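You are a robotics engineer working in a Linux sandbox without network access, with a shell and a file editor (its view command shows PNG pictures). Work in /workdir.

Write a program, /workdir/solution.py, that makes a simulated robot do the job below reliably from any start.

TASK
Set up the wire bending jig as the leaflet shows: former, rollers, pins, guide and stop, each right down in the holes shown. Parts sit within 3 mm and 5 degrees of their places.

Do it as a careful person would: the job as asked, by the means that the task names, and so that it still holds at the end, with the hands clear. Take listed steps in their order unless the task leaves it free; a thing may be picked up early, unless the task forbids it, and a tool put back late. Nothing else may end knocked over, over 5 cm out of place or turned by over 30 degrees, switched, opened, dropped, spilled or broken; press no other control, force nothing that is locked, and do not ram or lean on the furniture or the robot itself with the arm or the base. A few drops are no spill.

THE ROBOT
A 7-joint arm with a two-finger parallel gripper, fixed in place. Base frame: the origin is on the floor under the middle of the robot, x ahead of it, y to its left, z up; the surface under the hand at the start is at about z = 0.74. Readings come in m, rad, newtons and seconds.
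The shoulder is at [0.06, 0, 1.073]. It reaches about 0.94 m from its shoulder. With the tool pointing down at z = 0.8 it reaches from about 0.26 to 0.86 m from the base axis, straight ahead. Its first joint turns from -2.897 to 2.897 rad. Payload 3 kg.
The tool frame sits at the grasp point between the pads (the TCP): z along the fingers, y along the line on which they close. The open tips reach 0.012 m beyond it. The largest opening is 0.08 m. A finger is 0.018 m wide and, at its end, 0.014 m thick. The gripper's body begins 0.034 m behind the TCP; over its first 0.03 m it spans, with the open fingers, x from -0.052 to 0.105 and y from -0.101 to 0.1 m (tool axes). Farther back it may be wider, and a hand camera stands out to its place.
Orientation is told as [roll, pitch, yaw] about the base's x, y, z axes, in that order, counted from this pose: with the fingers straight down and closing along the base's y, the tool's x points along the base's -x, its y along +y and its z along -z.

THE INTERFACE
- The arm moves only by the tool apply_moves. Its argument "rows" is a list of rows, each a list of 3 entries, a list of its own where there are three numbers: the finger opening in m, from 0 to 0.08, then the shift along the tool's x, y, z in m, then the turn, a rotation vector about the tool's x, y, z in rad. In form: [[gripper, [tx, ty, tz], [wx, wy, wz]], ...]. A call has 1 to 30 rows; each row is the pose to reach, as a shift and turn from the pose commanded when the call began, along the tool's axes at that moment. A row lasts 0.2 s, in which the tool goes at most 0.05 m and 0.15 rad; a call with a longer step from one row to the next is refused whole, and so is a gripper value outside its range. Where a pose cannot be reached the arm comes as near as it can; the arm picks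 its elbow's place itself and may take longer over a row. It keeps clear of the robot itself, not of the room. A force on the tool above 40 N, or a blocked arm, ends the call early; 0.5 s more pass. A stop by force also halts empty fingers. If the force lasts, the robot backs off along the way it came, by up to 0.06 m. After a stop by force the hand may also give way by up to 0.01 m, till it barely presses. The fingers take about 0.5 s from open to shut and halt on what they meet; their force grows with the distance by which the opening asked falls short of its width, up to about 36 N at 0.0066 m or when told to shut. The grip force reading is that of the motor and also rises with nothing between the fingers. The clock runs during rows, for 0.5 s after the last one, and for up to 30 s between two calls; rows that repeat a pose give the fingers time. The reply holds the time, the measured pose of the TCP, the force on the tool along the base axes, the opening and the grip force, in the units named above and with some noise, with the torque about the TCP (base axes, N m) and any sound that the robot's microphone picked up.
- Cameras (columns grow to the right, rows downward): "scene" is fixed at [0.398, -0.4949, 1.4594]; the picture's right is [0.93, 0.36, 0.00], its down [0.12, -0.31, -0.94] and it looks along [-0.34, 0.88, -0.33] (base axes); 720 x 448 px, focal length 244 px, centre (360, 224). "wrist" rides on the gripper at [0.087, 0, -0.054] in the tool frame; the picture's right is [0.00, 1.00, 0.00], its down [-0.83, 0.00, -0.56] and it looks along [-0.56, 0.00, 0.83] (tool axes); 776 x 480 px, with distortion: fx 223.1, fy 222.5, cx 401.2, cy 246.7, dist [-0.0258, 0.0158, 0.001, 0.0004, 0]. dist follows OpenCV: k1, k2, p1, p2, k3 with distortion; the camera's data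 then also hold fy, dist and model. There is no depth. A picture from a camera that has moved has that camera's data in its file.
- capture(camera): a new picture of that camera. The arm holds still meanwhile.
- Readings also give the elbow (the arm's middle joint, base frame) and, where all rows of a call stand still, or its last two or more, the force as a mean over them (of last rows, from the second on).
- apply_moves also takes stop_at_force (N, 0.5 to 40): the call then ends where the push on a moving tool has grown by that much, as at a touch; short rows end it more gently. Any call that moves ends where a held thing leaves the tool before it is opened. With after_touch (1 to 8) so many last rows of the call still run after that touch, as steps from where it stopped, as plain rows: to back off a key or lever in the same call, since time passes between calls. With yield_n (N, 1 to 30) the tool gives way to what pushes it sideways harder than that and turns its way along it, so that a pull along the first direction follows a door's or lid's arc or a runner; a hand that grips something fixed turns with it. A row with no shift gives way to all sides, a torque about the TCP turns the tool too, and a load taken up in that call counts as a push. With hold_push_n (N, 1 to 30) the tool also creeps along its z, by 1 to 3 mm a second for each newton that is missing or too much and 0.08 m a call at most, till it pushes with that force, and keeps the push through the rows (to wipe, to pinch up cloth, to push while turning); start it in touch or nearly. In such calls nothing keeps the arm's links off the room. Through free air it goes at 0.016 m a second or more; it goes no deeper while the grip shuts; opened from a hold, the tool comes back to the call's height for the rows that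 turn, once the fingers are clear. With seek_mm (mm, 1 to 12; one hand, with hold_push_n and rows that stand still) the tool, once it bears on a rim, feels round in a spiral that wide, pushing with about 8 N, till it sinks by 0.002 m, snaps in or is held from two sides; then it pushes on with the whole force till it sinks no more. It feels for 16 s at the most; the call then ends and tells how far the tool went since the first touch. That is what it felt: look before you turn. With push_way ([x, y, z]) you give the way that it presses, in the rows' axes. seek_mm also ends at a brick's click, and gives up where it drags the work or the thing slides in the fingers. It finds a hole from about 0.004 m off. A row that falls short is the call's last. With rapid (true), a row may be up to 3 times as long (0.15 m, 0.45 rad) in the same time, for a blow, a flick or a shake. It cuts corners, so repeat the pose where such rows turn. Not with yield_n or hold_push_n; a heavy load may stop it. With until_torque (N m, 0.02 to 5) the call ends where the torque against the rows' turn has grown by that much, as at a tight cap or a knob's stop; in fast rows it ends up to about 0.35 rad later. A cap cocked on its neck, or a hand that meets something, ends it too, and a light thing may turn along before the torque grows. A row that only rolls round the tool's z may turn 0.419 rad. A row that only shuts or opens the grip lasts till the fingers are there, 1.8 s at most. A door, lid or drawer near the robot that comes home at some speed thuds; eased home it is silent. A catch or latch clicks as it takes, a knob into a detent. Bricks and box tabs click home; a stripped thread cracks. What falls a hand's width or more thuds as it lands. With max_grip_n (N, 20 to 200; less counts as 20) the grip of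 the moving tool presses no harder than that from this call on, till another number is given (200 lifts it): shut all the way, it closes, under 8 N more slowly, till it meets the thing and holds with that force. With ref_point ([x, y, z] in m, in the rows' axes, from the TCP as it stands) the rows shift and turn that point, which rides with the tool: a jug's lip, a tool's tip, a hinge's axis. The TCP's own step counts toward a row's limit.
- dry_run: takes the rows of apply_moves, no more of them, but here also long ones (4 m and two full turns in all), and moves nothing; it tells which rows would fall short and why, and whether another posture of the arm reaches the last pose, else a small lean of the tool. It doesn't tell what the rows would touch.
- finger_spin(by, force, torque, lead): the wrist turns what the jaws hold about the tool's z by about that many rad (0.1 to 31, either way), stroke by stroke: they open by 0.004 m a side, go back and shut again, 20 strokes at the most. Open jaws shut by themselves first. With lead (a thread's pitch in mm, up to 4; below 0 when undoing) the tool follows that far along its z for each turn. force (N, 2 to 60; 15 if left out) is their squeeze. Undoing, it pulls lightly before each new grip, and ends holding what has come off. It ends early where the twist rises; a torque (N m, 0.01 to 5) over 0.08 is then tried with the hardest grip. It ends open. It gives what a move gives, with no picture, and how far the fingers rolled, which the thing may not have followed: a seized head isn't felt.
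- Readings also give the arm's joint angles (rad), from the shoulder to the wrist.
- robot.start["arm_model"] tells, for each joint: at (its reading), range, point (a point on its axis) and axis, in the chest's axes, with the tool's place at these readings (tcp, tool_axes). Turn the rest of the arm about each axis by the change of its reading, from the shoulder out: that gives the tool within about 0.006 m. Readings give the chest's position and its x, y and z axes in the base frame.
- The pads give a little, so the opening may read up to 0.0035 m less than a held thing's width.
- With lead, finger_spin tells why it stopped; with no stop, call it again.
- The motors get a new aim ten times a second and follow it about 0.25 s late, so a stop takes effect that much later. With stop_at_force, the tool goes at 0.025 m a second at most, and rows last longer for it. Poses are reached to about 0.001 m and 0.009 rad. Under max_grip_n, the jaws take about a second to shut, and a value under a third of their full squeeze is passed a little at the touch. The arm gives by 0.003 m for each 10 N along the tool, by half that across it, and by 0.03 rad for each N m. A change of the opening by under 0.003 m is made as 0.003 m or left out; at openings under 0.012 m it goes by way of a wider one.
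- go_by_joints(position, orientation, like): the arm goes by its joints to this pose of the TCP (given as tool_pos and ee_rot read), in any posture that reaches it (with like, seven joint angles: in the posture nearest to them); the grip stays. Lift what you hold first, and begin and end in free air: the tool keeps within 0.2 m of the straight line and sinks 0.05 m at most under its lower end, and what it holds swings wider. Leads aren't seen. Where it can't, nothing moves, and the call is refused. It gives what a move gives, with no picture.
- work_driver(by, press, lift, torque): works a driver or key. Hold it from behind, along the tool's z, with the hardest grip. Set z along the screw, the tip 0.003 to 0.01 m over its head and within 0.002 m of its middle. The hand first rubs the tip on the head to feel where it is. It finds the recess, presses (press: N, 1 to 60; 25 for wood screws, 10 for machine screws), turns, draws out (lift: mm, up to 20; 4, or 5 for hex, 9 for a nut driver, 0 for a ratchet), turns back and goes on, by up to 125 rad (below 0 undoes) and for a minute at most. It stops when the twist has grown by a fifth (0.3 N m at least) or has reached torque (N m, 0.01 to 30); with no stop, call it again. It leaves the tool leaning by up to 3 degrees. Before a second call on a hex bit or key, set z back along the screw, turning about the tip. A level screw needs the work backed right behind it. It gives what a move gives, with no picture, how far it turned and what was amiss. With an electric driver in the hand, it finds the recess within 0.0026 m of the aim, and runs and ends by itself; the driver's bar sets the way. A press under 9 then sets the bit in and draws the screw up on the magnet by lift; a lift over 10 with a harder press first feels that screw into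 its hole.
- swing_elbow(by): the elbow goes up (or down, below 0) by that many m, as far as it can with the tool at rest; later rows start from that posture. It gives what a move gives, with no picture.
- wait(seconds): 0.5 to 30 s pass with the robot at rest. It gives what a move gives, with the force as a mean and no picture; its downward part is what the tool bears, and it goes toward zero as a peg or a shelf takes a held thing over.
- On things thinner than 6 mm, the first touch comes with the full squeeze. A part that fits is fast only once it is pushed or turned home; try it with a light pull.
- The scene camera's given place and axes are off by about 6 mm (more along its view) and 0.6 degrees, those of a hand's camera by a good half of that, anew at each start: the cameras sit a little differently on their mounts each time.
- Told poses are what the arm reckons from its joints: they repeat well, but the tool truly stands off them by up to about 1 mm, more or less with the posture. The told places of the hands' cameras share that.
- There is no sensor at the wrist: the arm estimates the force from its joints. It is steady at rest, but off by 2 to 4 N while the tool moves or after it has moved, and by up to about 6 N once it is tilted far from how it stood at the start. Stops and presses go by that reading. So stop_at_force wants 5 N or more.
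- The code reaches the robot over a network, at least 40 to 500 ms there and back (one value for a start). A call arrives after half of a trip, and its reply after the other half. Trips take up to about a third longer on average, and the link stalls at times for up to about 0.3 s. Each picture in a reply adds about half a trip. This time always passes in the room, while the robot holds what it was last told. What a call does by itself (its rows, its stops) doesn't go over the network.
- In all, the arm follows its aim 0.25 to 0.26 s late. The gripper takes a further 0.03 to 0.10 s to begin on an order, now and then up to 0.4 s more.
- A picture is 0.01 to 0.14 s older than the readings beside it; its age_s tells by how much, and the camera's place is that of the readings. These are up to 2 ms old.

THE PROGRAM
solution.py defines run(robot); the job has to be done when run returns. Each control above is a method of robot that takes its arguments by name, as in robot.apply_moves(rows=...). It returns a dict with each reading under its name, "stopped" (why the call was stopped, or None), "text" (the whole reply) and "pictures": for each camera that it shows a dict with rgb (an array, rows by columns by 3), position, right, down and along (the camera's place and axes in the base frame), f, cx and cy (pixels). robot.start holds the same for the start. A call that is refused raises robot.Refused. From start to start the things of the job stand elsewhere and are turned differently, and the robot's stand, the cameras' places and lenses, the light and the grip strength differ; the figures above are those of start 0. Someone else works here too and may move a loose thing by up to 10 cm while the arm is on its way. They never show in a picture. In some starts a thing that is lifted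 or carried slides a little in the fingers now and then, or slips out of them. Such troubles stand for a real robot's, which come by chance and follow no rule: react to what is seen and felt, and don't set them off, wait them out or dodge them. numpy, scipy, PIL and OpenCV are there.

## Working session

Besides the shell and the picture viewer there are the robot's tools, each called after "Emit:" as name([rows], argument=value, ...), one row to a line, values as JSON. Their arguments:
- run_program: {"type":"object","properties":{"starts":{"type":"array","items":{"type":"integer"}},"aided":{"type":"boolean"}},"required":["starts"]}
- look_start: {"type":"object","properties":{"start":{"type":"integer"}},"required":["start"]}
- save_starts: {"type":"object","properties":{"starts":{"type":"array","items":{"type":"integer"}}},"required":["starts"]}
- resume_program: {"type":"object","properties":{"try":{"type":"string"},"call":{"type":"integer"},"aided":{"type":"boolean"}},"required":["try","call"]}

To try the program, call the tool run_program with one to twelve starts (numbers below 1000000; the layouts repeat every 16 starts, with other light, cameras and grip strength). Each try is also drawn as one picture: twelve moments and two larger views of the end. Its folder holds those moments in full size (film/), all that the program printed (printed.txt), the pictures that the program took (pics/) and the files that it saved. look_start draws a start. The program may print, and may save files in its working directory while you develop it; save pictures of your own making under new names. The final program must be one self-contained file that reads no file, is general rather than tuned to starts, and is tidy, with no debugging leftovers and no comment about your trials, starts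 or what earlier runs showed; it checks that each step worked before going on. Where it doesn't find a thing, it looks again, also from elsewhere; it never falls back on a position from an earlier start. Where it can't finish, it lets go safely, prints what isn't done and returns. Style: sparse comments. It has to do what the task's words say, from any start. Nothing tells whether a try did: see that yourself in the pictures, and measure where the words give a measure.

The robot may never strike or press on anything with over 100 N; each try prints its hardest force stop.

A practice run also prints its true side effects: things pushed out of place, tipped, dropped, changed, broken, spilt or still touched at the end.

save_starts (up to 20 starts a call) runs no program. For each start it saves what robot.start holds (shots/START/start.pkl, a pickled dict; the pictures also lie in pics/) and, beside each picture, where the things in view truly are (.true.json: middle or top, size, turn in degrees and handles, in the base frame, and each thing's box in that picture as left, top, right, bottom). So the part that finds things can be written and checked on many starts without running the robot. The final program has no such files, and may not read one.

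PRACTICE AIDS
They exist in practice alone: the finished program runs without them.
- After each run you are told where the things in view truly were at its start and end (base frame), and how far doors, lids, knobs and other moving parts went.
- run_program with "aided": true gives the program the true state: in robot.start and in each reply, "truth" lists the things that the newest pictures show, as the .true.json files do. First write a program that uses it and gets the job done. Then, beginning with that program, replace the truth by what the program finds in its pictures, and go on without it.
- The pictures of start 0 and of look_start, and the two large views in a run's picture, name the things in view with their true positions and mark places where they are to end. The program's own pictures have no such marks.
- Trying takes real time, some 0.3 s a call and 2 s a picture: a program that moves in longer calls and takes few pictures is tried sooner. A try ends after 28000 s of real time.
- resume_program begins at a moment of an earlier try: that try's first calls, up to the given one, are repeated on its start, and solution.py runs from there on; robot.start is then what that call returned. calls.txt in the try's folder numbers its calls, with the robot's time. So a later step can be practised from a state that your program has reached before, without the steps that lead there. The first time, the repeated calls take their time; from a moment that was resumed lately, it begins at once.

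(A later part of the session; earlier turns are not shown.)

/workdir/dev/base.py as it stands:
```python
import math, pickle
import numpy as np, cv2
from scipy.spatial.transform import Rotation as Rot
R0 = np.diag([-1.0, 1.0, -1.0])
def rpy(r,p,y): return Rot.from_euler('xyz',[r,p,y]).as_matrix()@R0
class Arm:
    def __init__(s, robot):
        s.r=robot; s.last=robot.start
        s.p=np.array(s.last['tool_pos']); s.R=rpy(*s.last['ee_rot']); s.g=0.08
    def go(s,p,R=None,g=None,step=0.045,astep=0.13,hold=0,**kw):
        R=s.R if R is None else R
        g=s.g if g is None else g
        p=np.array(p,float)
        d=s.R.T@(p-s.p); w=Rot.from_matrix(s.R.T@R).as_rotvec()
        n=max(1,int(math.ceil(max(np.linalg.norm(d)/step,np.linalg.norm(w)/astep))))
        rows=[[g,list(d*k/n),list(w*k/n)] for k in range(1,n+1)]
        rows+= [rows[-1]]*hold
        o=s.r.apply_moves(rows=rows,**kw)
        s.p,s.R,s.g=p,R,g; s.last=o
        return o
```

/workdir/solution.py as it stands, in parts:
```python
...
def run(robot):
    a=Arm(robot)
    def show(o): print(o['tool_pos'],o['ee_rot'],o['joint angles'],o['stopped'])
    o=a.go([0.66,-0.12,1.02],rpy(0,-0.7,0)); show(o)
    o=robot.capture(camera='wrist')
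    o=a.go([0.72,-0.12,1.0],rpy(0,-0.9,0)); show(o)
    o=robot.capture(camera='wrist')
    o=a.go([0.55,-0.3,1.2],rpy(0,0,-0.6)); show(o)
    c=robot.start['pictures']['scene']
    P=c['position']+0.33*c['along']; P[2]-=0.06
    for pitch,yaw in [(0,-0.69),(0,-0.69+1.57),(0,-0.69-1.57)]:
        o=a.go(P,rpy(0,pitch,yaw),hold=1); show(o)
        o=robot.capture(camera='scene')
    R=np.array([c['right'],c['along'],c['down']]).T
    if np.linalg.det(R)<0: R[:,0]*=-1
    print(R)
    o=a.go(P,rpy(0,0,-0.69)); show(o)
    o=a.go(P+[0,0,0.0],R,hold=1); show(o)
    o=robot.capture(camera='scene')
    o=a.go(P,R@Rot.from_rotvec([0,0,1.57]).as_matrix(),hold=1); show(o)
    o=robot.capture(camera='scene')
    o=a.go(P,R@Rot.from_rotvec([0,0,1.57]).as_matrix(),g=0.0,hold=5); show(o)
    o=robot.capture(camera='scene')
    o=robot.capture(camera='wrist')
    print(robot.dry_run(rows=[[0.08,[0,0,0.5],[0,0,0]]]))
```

View /workdir/v/a.png

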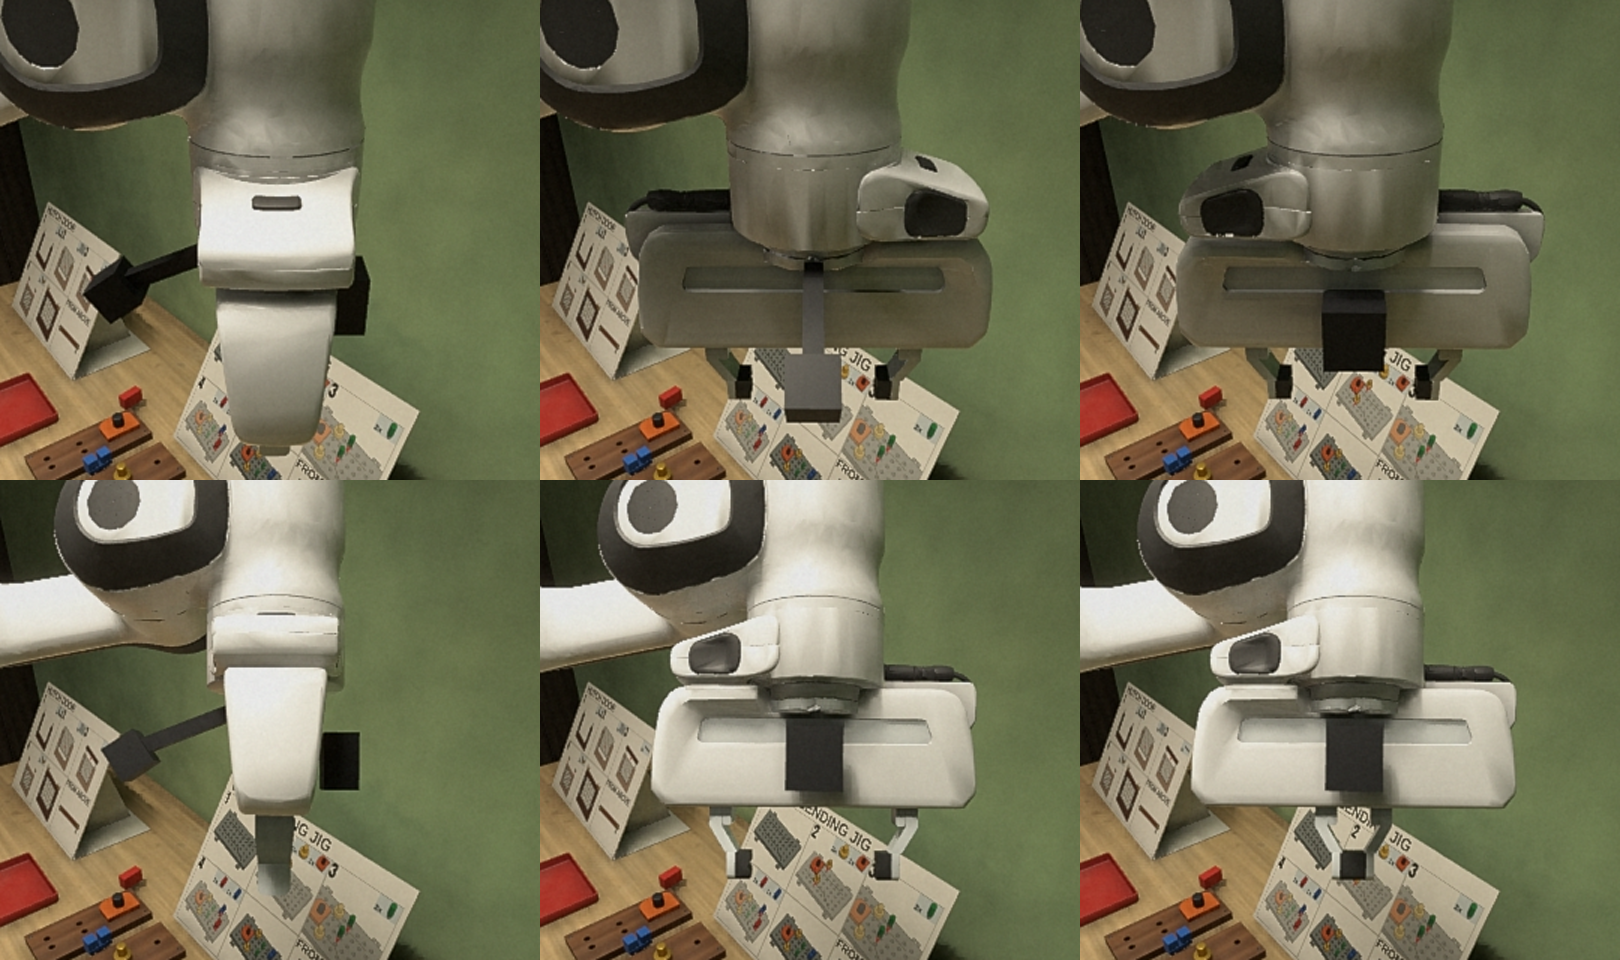

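View /workdir/v/b.png

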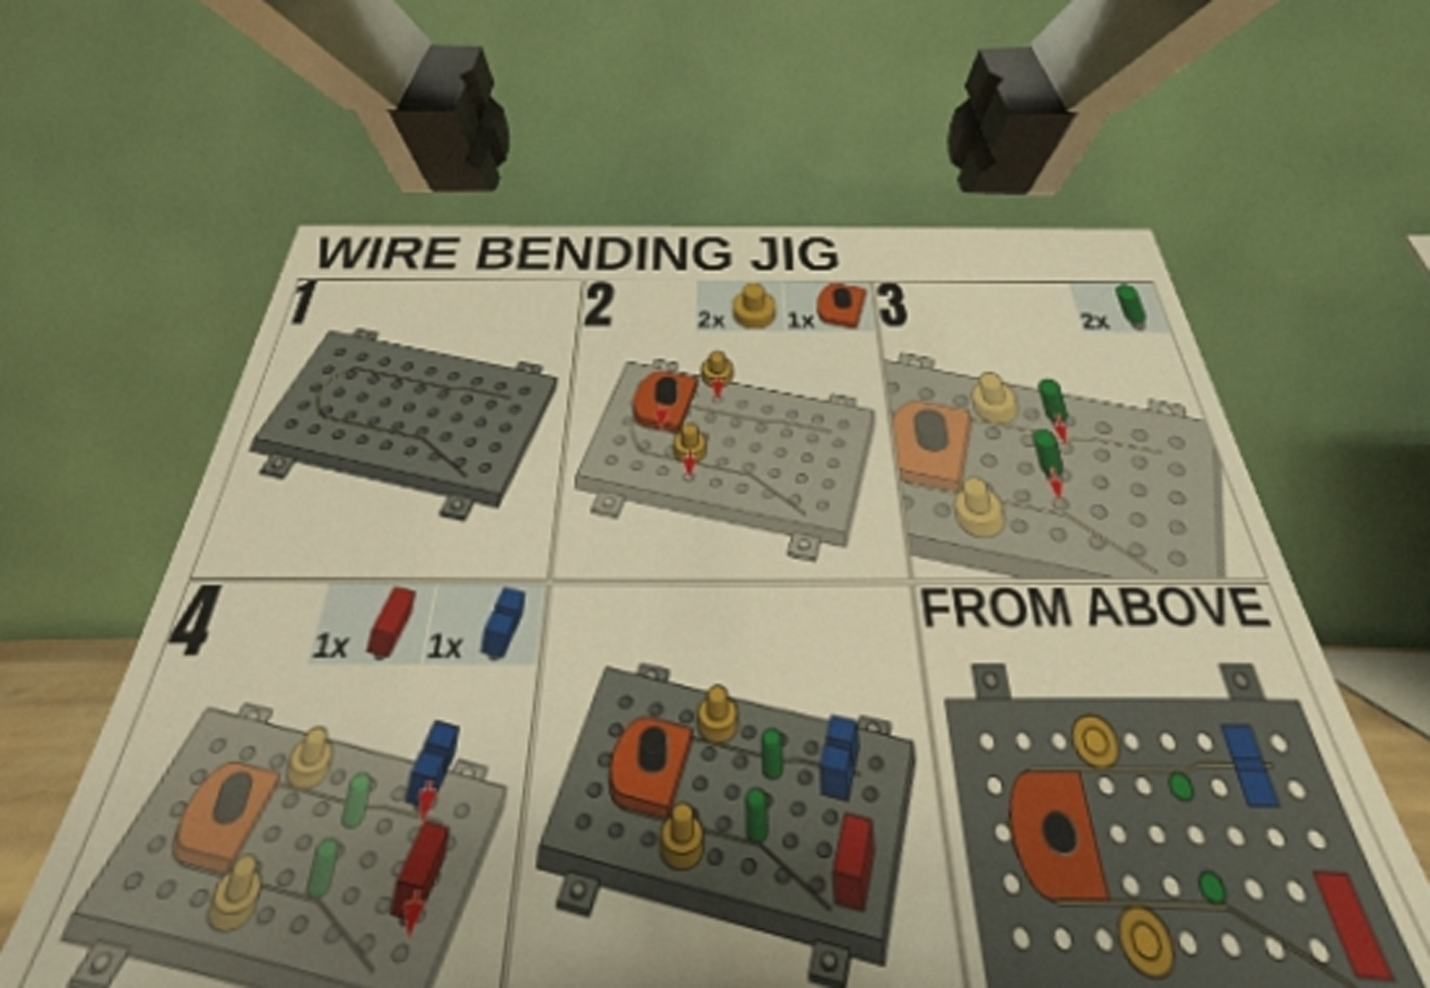

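```bash
cd /workdir; cat > dev/handgrid.py <<'EOF'
import sys; sys.path.insert(0,'dev')
from base import *
import json
P='runs/004_start2/pics/'
def proj(c,X):
    d=X-np.array(c['position']); z=d@np.array(c['along'])
    return np.stack([c['cx']+c['f']*(d@np.array(c['right']))/z,c['cy']+c['f']*(d@np.array(c['down']))/z],-1)
out=[]
for f,p,r,ax in [('017',[0.5875,-0.4242,1.2722],[-0.513,0.003,-0.693],0),('019',[0.587,-0.4239,1.2719],[-0.005,-0.515,-2.26],1)]:
    c=json.load(open(P+f+'_scene.json')); im=cv2.imread(P+f+'_scene.png'); S=3
    im=cv2.resize(im,None,fx=S,fy=S,interpolation=cv2.INTER_CUBIC)
    R=rpy(*r); p=np.array(p)
    def q(a,z):
        v=np.zeros(3); v[ax]=a; v[2]=z
        return tuple((proj(c,p+R@v)*S).astype(int))
    for a in np.arange(-0.12,0.121,0.02):
        cv2.line(im,q(a,-0.24),q(a,0.02),(0,255,255),1); cv2.putText(im,'%d'%round(a*1000),q(a,0.028),0,0.4,(255,0,0),1)
    for z in np.arange(-0.24,0.021,0.02):
        cv2.line(im,q(-0.12,z),q(0.12,z),(0,255,255),1); cv2.putText(im,'%d'%round(z*1000),q(0.12,z),0,0.4,(255,255,255),1)
    out.append(im[30:1000,660:1500])
cv2.imwrite('v/a.png',np.hstack(out))
EOF
python3 dev/handgrid.py
```

```text
(no output)
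```

View /workdir/v/a.png

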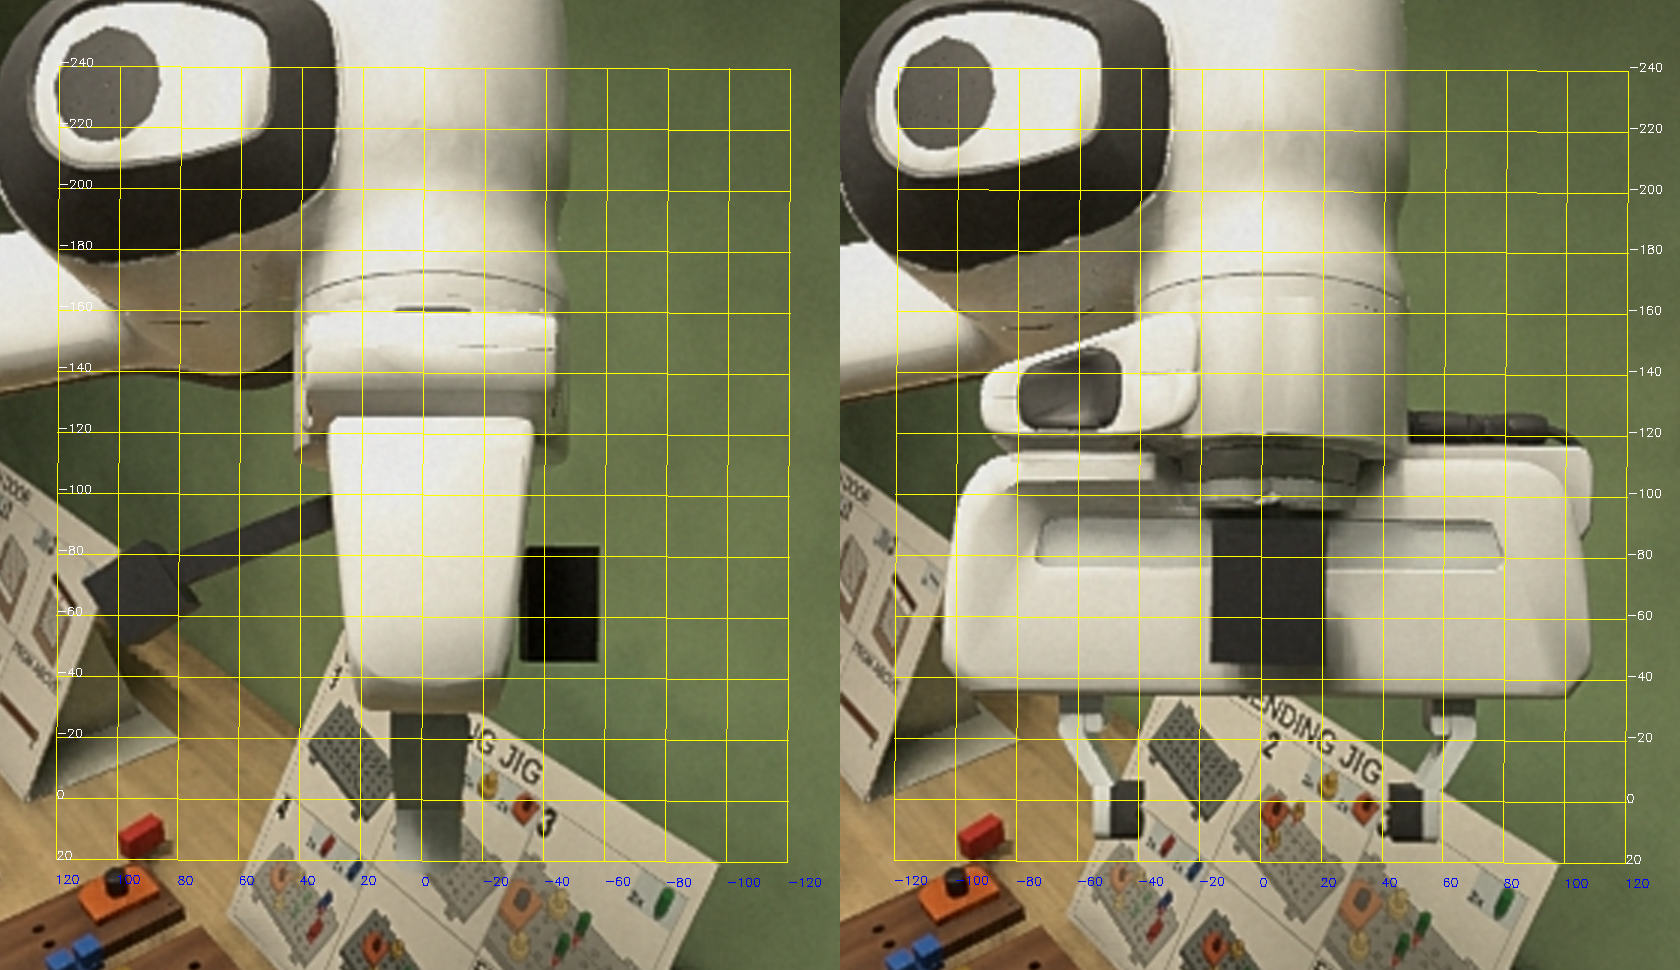

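```bash
cd /workdir; cat dev/base.py > solution.py; cat >> solution.py <<'EOF'
CAM=np.array([0.087,0,-0.0555]); ALONG=np.array([-0.562,0,0.827])
def aim(T,dist,yaw,pitch,up=0.35):
    R=rpy(0,pitch,yaw)
    a=Rot.from_rotvec([0,up,0]).as_matrix()@ALONG
    return np.array(T)-R@(CAM+dist*a),R
def run(robot):
    a=Arm(robot); log=[]
    def shot(p,R):
        o=a.go(p,R,hold=1)
        o2=robot.wait(seconds=0.5)
        c=robot.capture(camera='wrist')['pictures']['wrist']
        print(np.round(p,4),o['tool_pos'],o2['tool_pos'],o['ee_rot'],o2['ee_rot'],o['stopped'])
        log.append(dict(o={k:v for k,v in o2.items() if k not in('pictures',)},c=c))
    C=[0.61,-0.22,0.76]
    for d,y,p in [(0.2,0,0),(0.17,0,0.3),(0.18,0.9,0),(0.18,1.6,0),(0.2,-0.9,0),(0.2,-1.5,0),(0.25,0,-0.2)]:
        shot(*aim(C,d,y,p))
    for T in [[0.663,-0.069,0.755],[0.561,-0.065,0.764],[0.635,0.036,0.768],[0.616,0.095,0.761],[0.685,0.16,0.768],[0.74,0.216,0.761]]:
        for y,p in [(0,0),(1.4,0),(-1.4,0),(0,-0.3)]:
            P,R=aim(T,0.125,y,p,up=0.15)
            P[2]=max(P[2],0.815)
            shot(P,R)
    pickle.dump(log,open('log.pkl','wb'))
EOF
```

```text
(no output)
```

Emit:
run_program(starts=[2], aided=true)

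```text
start 2: the program ran to its end; ended at 152 s after 93 calls; force stops 0; side effects: none; picture: runs/005_start2/film.png
truly, at the start (base frame, m): bow former middle [0.685, 0.16, 0.768], turned -90.0 degrees; brass roller middle [0.663, -0.069, 0.755], turned 169.0 degrees; brass roller middle [0.635, 0.036, 0.768], turned -90.0 degrees; bending pin middle [0.475, 0.095, 0.764], turned -71.0 degrees; bending pin middle [0.561, -0.065, 0.764], turned 153.0 degrees; wire guide middle [0.616, 0.095, 0.761], turned 4.0 degrees; stop block middle [0.74, 0.216, 0.761], turned -168.0 degrees; scrap tray middle [0.51, 0.355, 0.752], turned -90.0 degrees
truly, at the end (base frame, m): bow former middle [0.685, 0.16, 0.768], turned -90.0 degrees; brass roller middle [0.663, -0.069, 0.755], turned 169.0 degrees; brass roller middle [0.635, 0.036, 0.768], turned -90.0 degrees; bending pin middle [0.475, 0.095, 0.764], turned -71.0 degrees; bending pin middle [0.561, -0.065, 0.764], turned 153.0 degrees; wire guide middle [0.616, 0.095, 0.761], turned 4.0 degrees; stop block middle [0.74, 0.216, 0.761], turned -168.0 degrees; scrap tray middle [0.51, 0.355, 0.752], turned -90.0 degrees; bending jig leaflet middle [0.858, -0.122, 0.873], turned -89.0 degrees; hutch door leaflet middle [0.774, 0.59, 0.873], turned -90.0 degrees
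196] [0.678, -0.0694, 0.8195] [-0.002, -0.3, 0.004] [0.0, -0.3, 0.002] None
[ 0.594  -0.065   0.8212] [0.5936, -0.0651, 0.8215] [0.5936, -0.0651, 0.8214] [-0.001, 0.002, 0.0] [-0.001, 0.002, 0.0] None
[ 0.5666 -0.0325  0.8212] [0.566, -0.0327, 0.8211] [0.566, -0.0327, 0.8211] [-0.002, 0.002, 1.398] [-0.002, 0.004, 1.398] None
[ 0.5666 -0.0975  0.8212] [0.5663, -0.0975, 0.8211] [0.5664, -0.0976, 0.8211] [0.002, 0.002, -1.4] [0.002, 0.002, -1.398] None
[ 0.5756 -0.065   0.8284] [0.5759, -0.065, 0.8288] [0.5759, -0.0649, 0.8286] [-0.002, -0.297, 0.004] [-0.002, -0.297, 0.002] None
[0.668  0.036  0.8252] [0.6673, 0.0363, 0.8252] [0.6673, 0.0361, 0.8253] [0.0, 0.002, 0.002] [0.0, 0.0, 0.0] None
[0.6406 0.0685 0.8252] [0.6404, 0.0686, 0.8247] [0.6405, 0.0686, 0.8247] [-0.004, 0.0, 1.396] [-0.002, 0.0, 1.394] None
[0.6406 0.0035 0.8252] [0.6405, 0.0034, 0.8249] [0.6406, 0.0035, 0.825] [-0.002, 0.003, -1.398] [-0.002, 0.003, -1.396] None
[0.6496 0.036  0.8324] [0.6499, 0.0361, 0.8325] [0.6498, 0.036, 0.8324] [-0.002, -0.297, 0.0] [0.0, -0.297, -0.002] None
[0.649  0.095  0.8182] [0.6484, 0.0952, 0.8178] [0.6485, 0.0949, 0.818] [0.0, 0.002, 0.003] [0.002, 0.0, 0.003] None
[0.6216 0.1275 0.8182] [0.6216, 0.1277, 0.8179] [0.6216, 0.1277, 0.8179] [-0.002, 0.0, 1.402] [-0.002, 0.0, 1.4] None
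[0.6216 0.0625 0.8182] [0.6216, 0.0625, 0.8181] [0.6217, 0.0624, 0.8182] [0.0, 0.007, -1.4] [0.0, 0.005, -1.398] None
[0.6306 0.095  0.8254] [0.6312, 0.0946, 0.8253] [0.6311, 0.0947, 0.8253] [0.001, -0.297, 0.0] [0.001, -0.297, -0.002] None
[0.718  0.16   0.8252] [0.7182, 0.1602, 0.8249] [0.7182, 0.1599, 0.825] [0.0, 0.004, 0.0] [0.0, 0.002, 0.0] None
[0.6906 0.1925 0.8252] [0.6909, 0.1923, 0.825] [0.6909, 0.1923, 0.8251] [-0.003, 0.0, 1.4] [-0.004, 0.0, 1.398] None
[0.6906 0.1275 0.8252] [0.6905, 0.1266, 0.8252] [0.6905, 0.1267, 0.8252] [-0.002, 0.005, -1.398] [-0.002, 0.005, -1.397] None
[0.6996 0.16   0.8324] [0.6995, 0.1596, 0.8323] [0.6995, 0.1596, 0.8321] [-0.002, -0.3, 0.002] [0.0, -0.298, 0.0] None
[0.773  0.216  0.8182] [0.7734, 0.2153, 0.8174] [0.7732, 0.2157, 0.8177] [0.0, 0.002, 0.0] [0.0, 0.0, 0.002] None
[0.7456 0.2485 0.8182] [0.7453, 0.2481, 0.8176] [0.7454, 0.2481, 0.8177] [0.002, 0.003, 1.396] [0.002, 0.003, 1.394] None
[0.7456 0.1835 0.8182] [0.7455, 0.1836, 0.8179] [0.7455, 0.1835, 0.8179] [-0.004, 0.003, -1.398] [-0.004, 0.003, -1.396] None
[0.7546 0.216  0.8254] [0.7542, 0.2157, 0.8247] [0.7542, 0.2157, 0.8249] [0.0, -0.297, -0.002] [0.0, -0.297, -0.003] None
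```

```bash
cd /workdir; ls runs/005_start2; python3 -c "
import pickle,cv2,numpy as np,sys
sys.path.insert(0,'dev')
from base import *
L=pickle.load(open('runs/005_start2/log.pkl','rb'))
for l in L[:12]:
    R=rpy(*l['o']['ee_rot']); c=l['c']; Rc=np.array([c['right'],c['down'],c['along']]).T
    print(np.round(R.T@(c['position']-l['o']['tool_pos']),4), np.round(Rot.from_matrix(R.T@Rc).as_rotvec(),4), l['o']['ft_force'])
ims=[cv2.resize(l['c']['rgb'][130:330,290:510,::-1],None,fx=1.8,fy=1.8,interpolation=cv2.INTER_CUBIC) for l in L[7:]]
rows=[np.hstack(ims[4*i:4*i+4]) for i in range(6)]
cv2.imwrite('v/a.png',np.vstack(rows[:3])); cv2.imwrite('v/b.png',np.vstack(rows[3:]))
"
```

```text
calls.txt
film
film.png
log.pkl
pics
printed.txt
solution.py
[ 0.0867 -0.0001 -0.0555] [-0.4667 -0.4671  1.5205] [0.8, 0.9, 0.3]
[ 0.087  -0.0003 -0.0553] [-0.4672 -0.4668  1.5197] [0.7, 1.1, 2.1]
[ 0.0867  0.0001 -0.0553] [-0.4685 -0.4675  1.5197] [1.2, 1.2, 0.3]
[ 0.0866  0.     -0.0555] [-0.4669 -0.4692  1.5203] [2.1, -1.0, 1.1]
[ 0.0866 -0.0005 -0.0553] [-0.467  -0.468   1.5191] [-0.1, 1.3, 0.4]
[ 0.0864 -0.0001 -0.0555] [-0.4675 -0.4675  1.5203] [-0.3, 0.9, -0.2]
[ 0.0865 -0.0004 -0.0554] [-0.469  -0.4673  1.5202] [-0.5, -0.5, 0.8]
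[ 0.0864 -0.0002 -0.0557] [-0.4669 -0.4674  1.5205] [-0.4, -1.0, 0.9]
[ 0.0866  0.0001 -0.0555] [-0.4679 -0.4671  1.5212] [-0.7, -0.5, -0.6]
[ 0.0866 -0.0002 -0.0555] [-0.4671 -0.4682  1.521 ] [-0.9, 0.1, 0.8]
[ 0.0862  0.0002 -0.0552] [-0.4671 -0.4694  1.5206] [0.6, 0.4, -0.3]
[ 0.0865 -0.0001 -0.055 ] [-0.4675 -0.4686  1.5194] [0.3, -0.8, 1.4]
```

View /workdir/v/a.png

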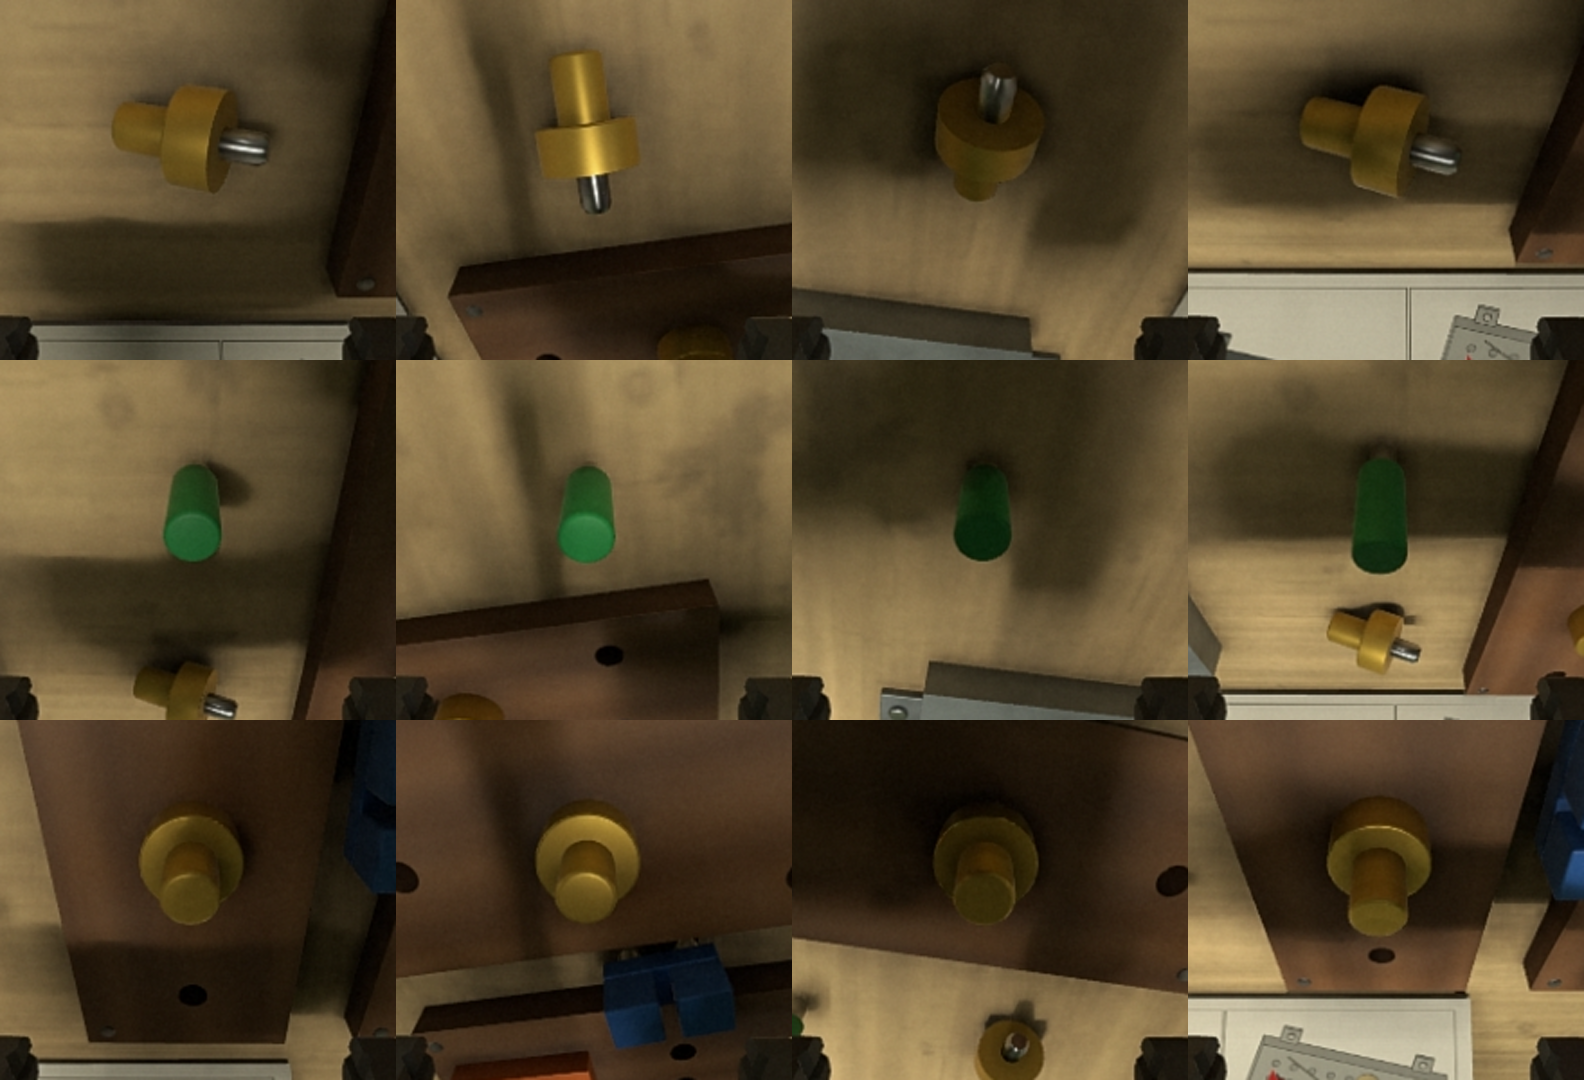

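View /workdir/v/b.png

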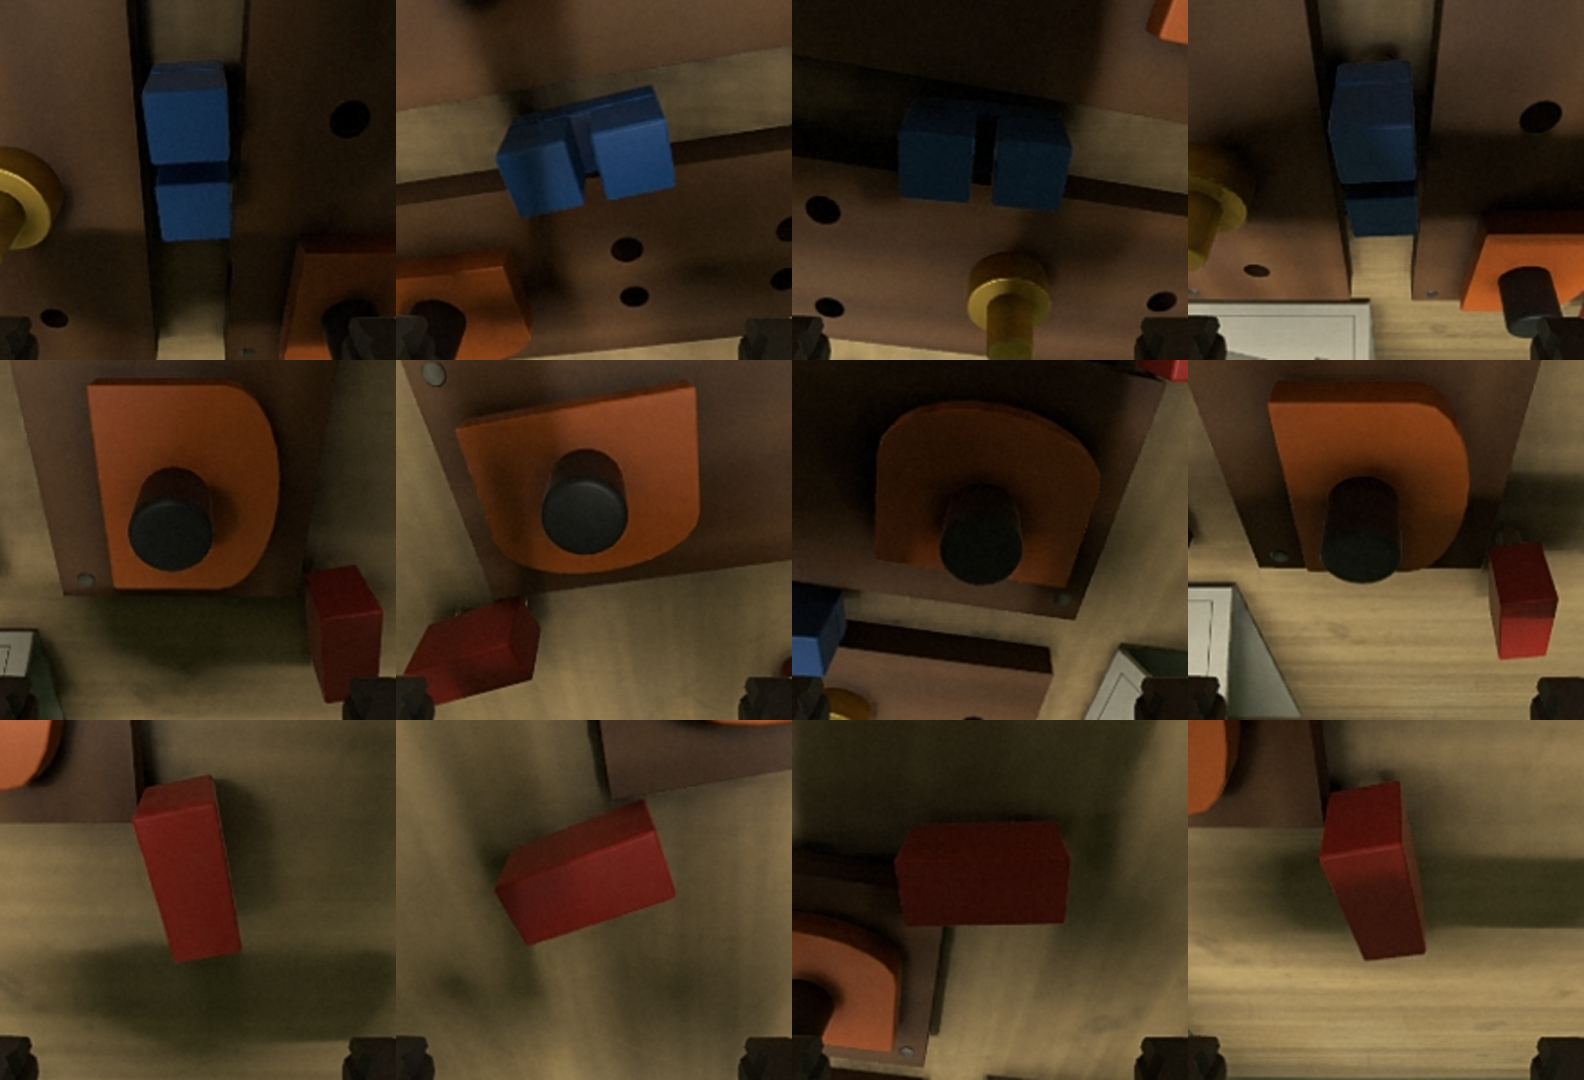

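```bash
cd /workdir; cat > dev/cam0.py <<'EOF'
import numpy as np, cv2, pickle
from scipy.spatial.transform import Rotation as Rot
class V:
    def __init__(s,c):
        s.c=c; s.rgb=c['rgb']; s.R0=np.array([c['right'],c['down'],c['along']]).T
        u,_,vt=np.linalg.svd(s.R0); s.R0=u@vt
        s.p0=np.array(c['position']); s.set(np.zeros(6))
    def set(s,d):
        s.R=s.R0@Rot.from_rotvec(d[3:]).as_matrix(); s.p=s.p0+s.R0@d[:3]
    def proj(s,X):
        c=s.c; q=(X-s.p)@s.R; x=q[...,0]/q[...,2]; y=q[...,1]/q[...,2]
        k1,k2,p1,p2,k3=c.get('dist',np.zeros(5)); r=x*x+y*y; f=1+r*(k1+r*(k2+r*k3))
        return np.stack([c['cx']+c['f']*(x*f+2*p1*x*y+p2*(r+2*x*x)),c['cy']+c.get('fy',c['f'])*(y*f+p1*(r+2*y*y)+2*p2*x*y)],-1)
    def rect(s,x0,x1,y0,y1,z,res):
        xs=np.arange(x1,x0,-res); ys=np.arange(y1,y0,-res)
        X=np.stack(list(np.meshgrid(xs,ys,indexing='ij'))+[np.full((len(xs),len(ys)),z)],-1)
        uv=s.proj(X).astype(np.float32)
        return cv2.remap(s.rgb,uv[...,0],uv[...,1],cv2.INTER_CUBIC)
EOF
python3 -c "
import sys; sys.path.insert(0,'dev')
from cam0 import *
L=pickle.load(open('runs/005_start2/log.pkl','rb'))
ims=[V(l['c']).rect(0.51,0.71,-0.36,-0.08,0.76,0.0005)[...,::-1] for l in L[:6]]
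cv2.imwrite('v/a.png',np.vstack([np.hstack(ims[:3]),np.hstack(ims[3:])]))
"
```

```text
(no output)
```

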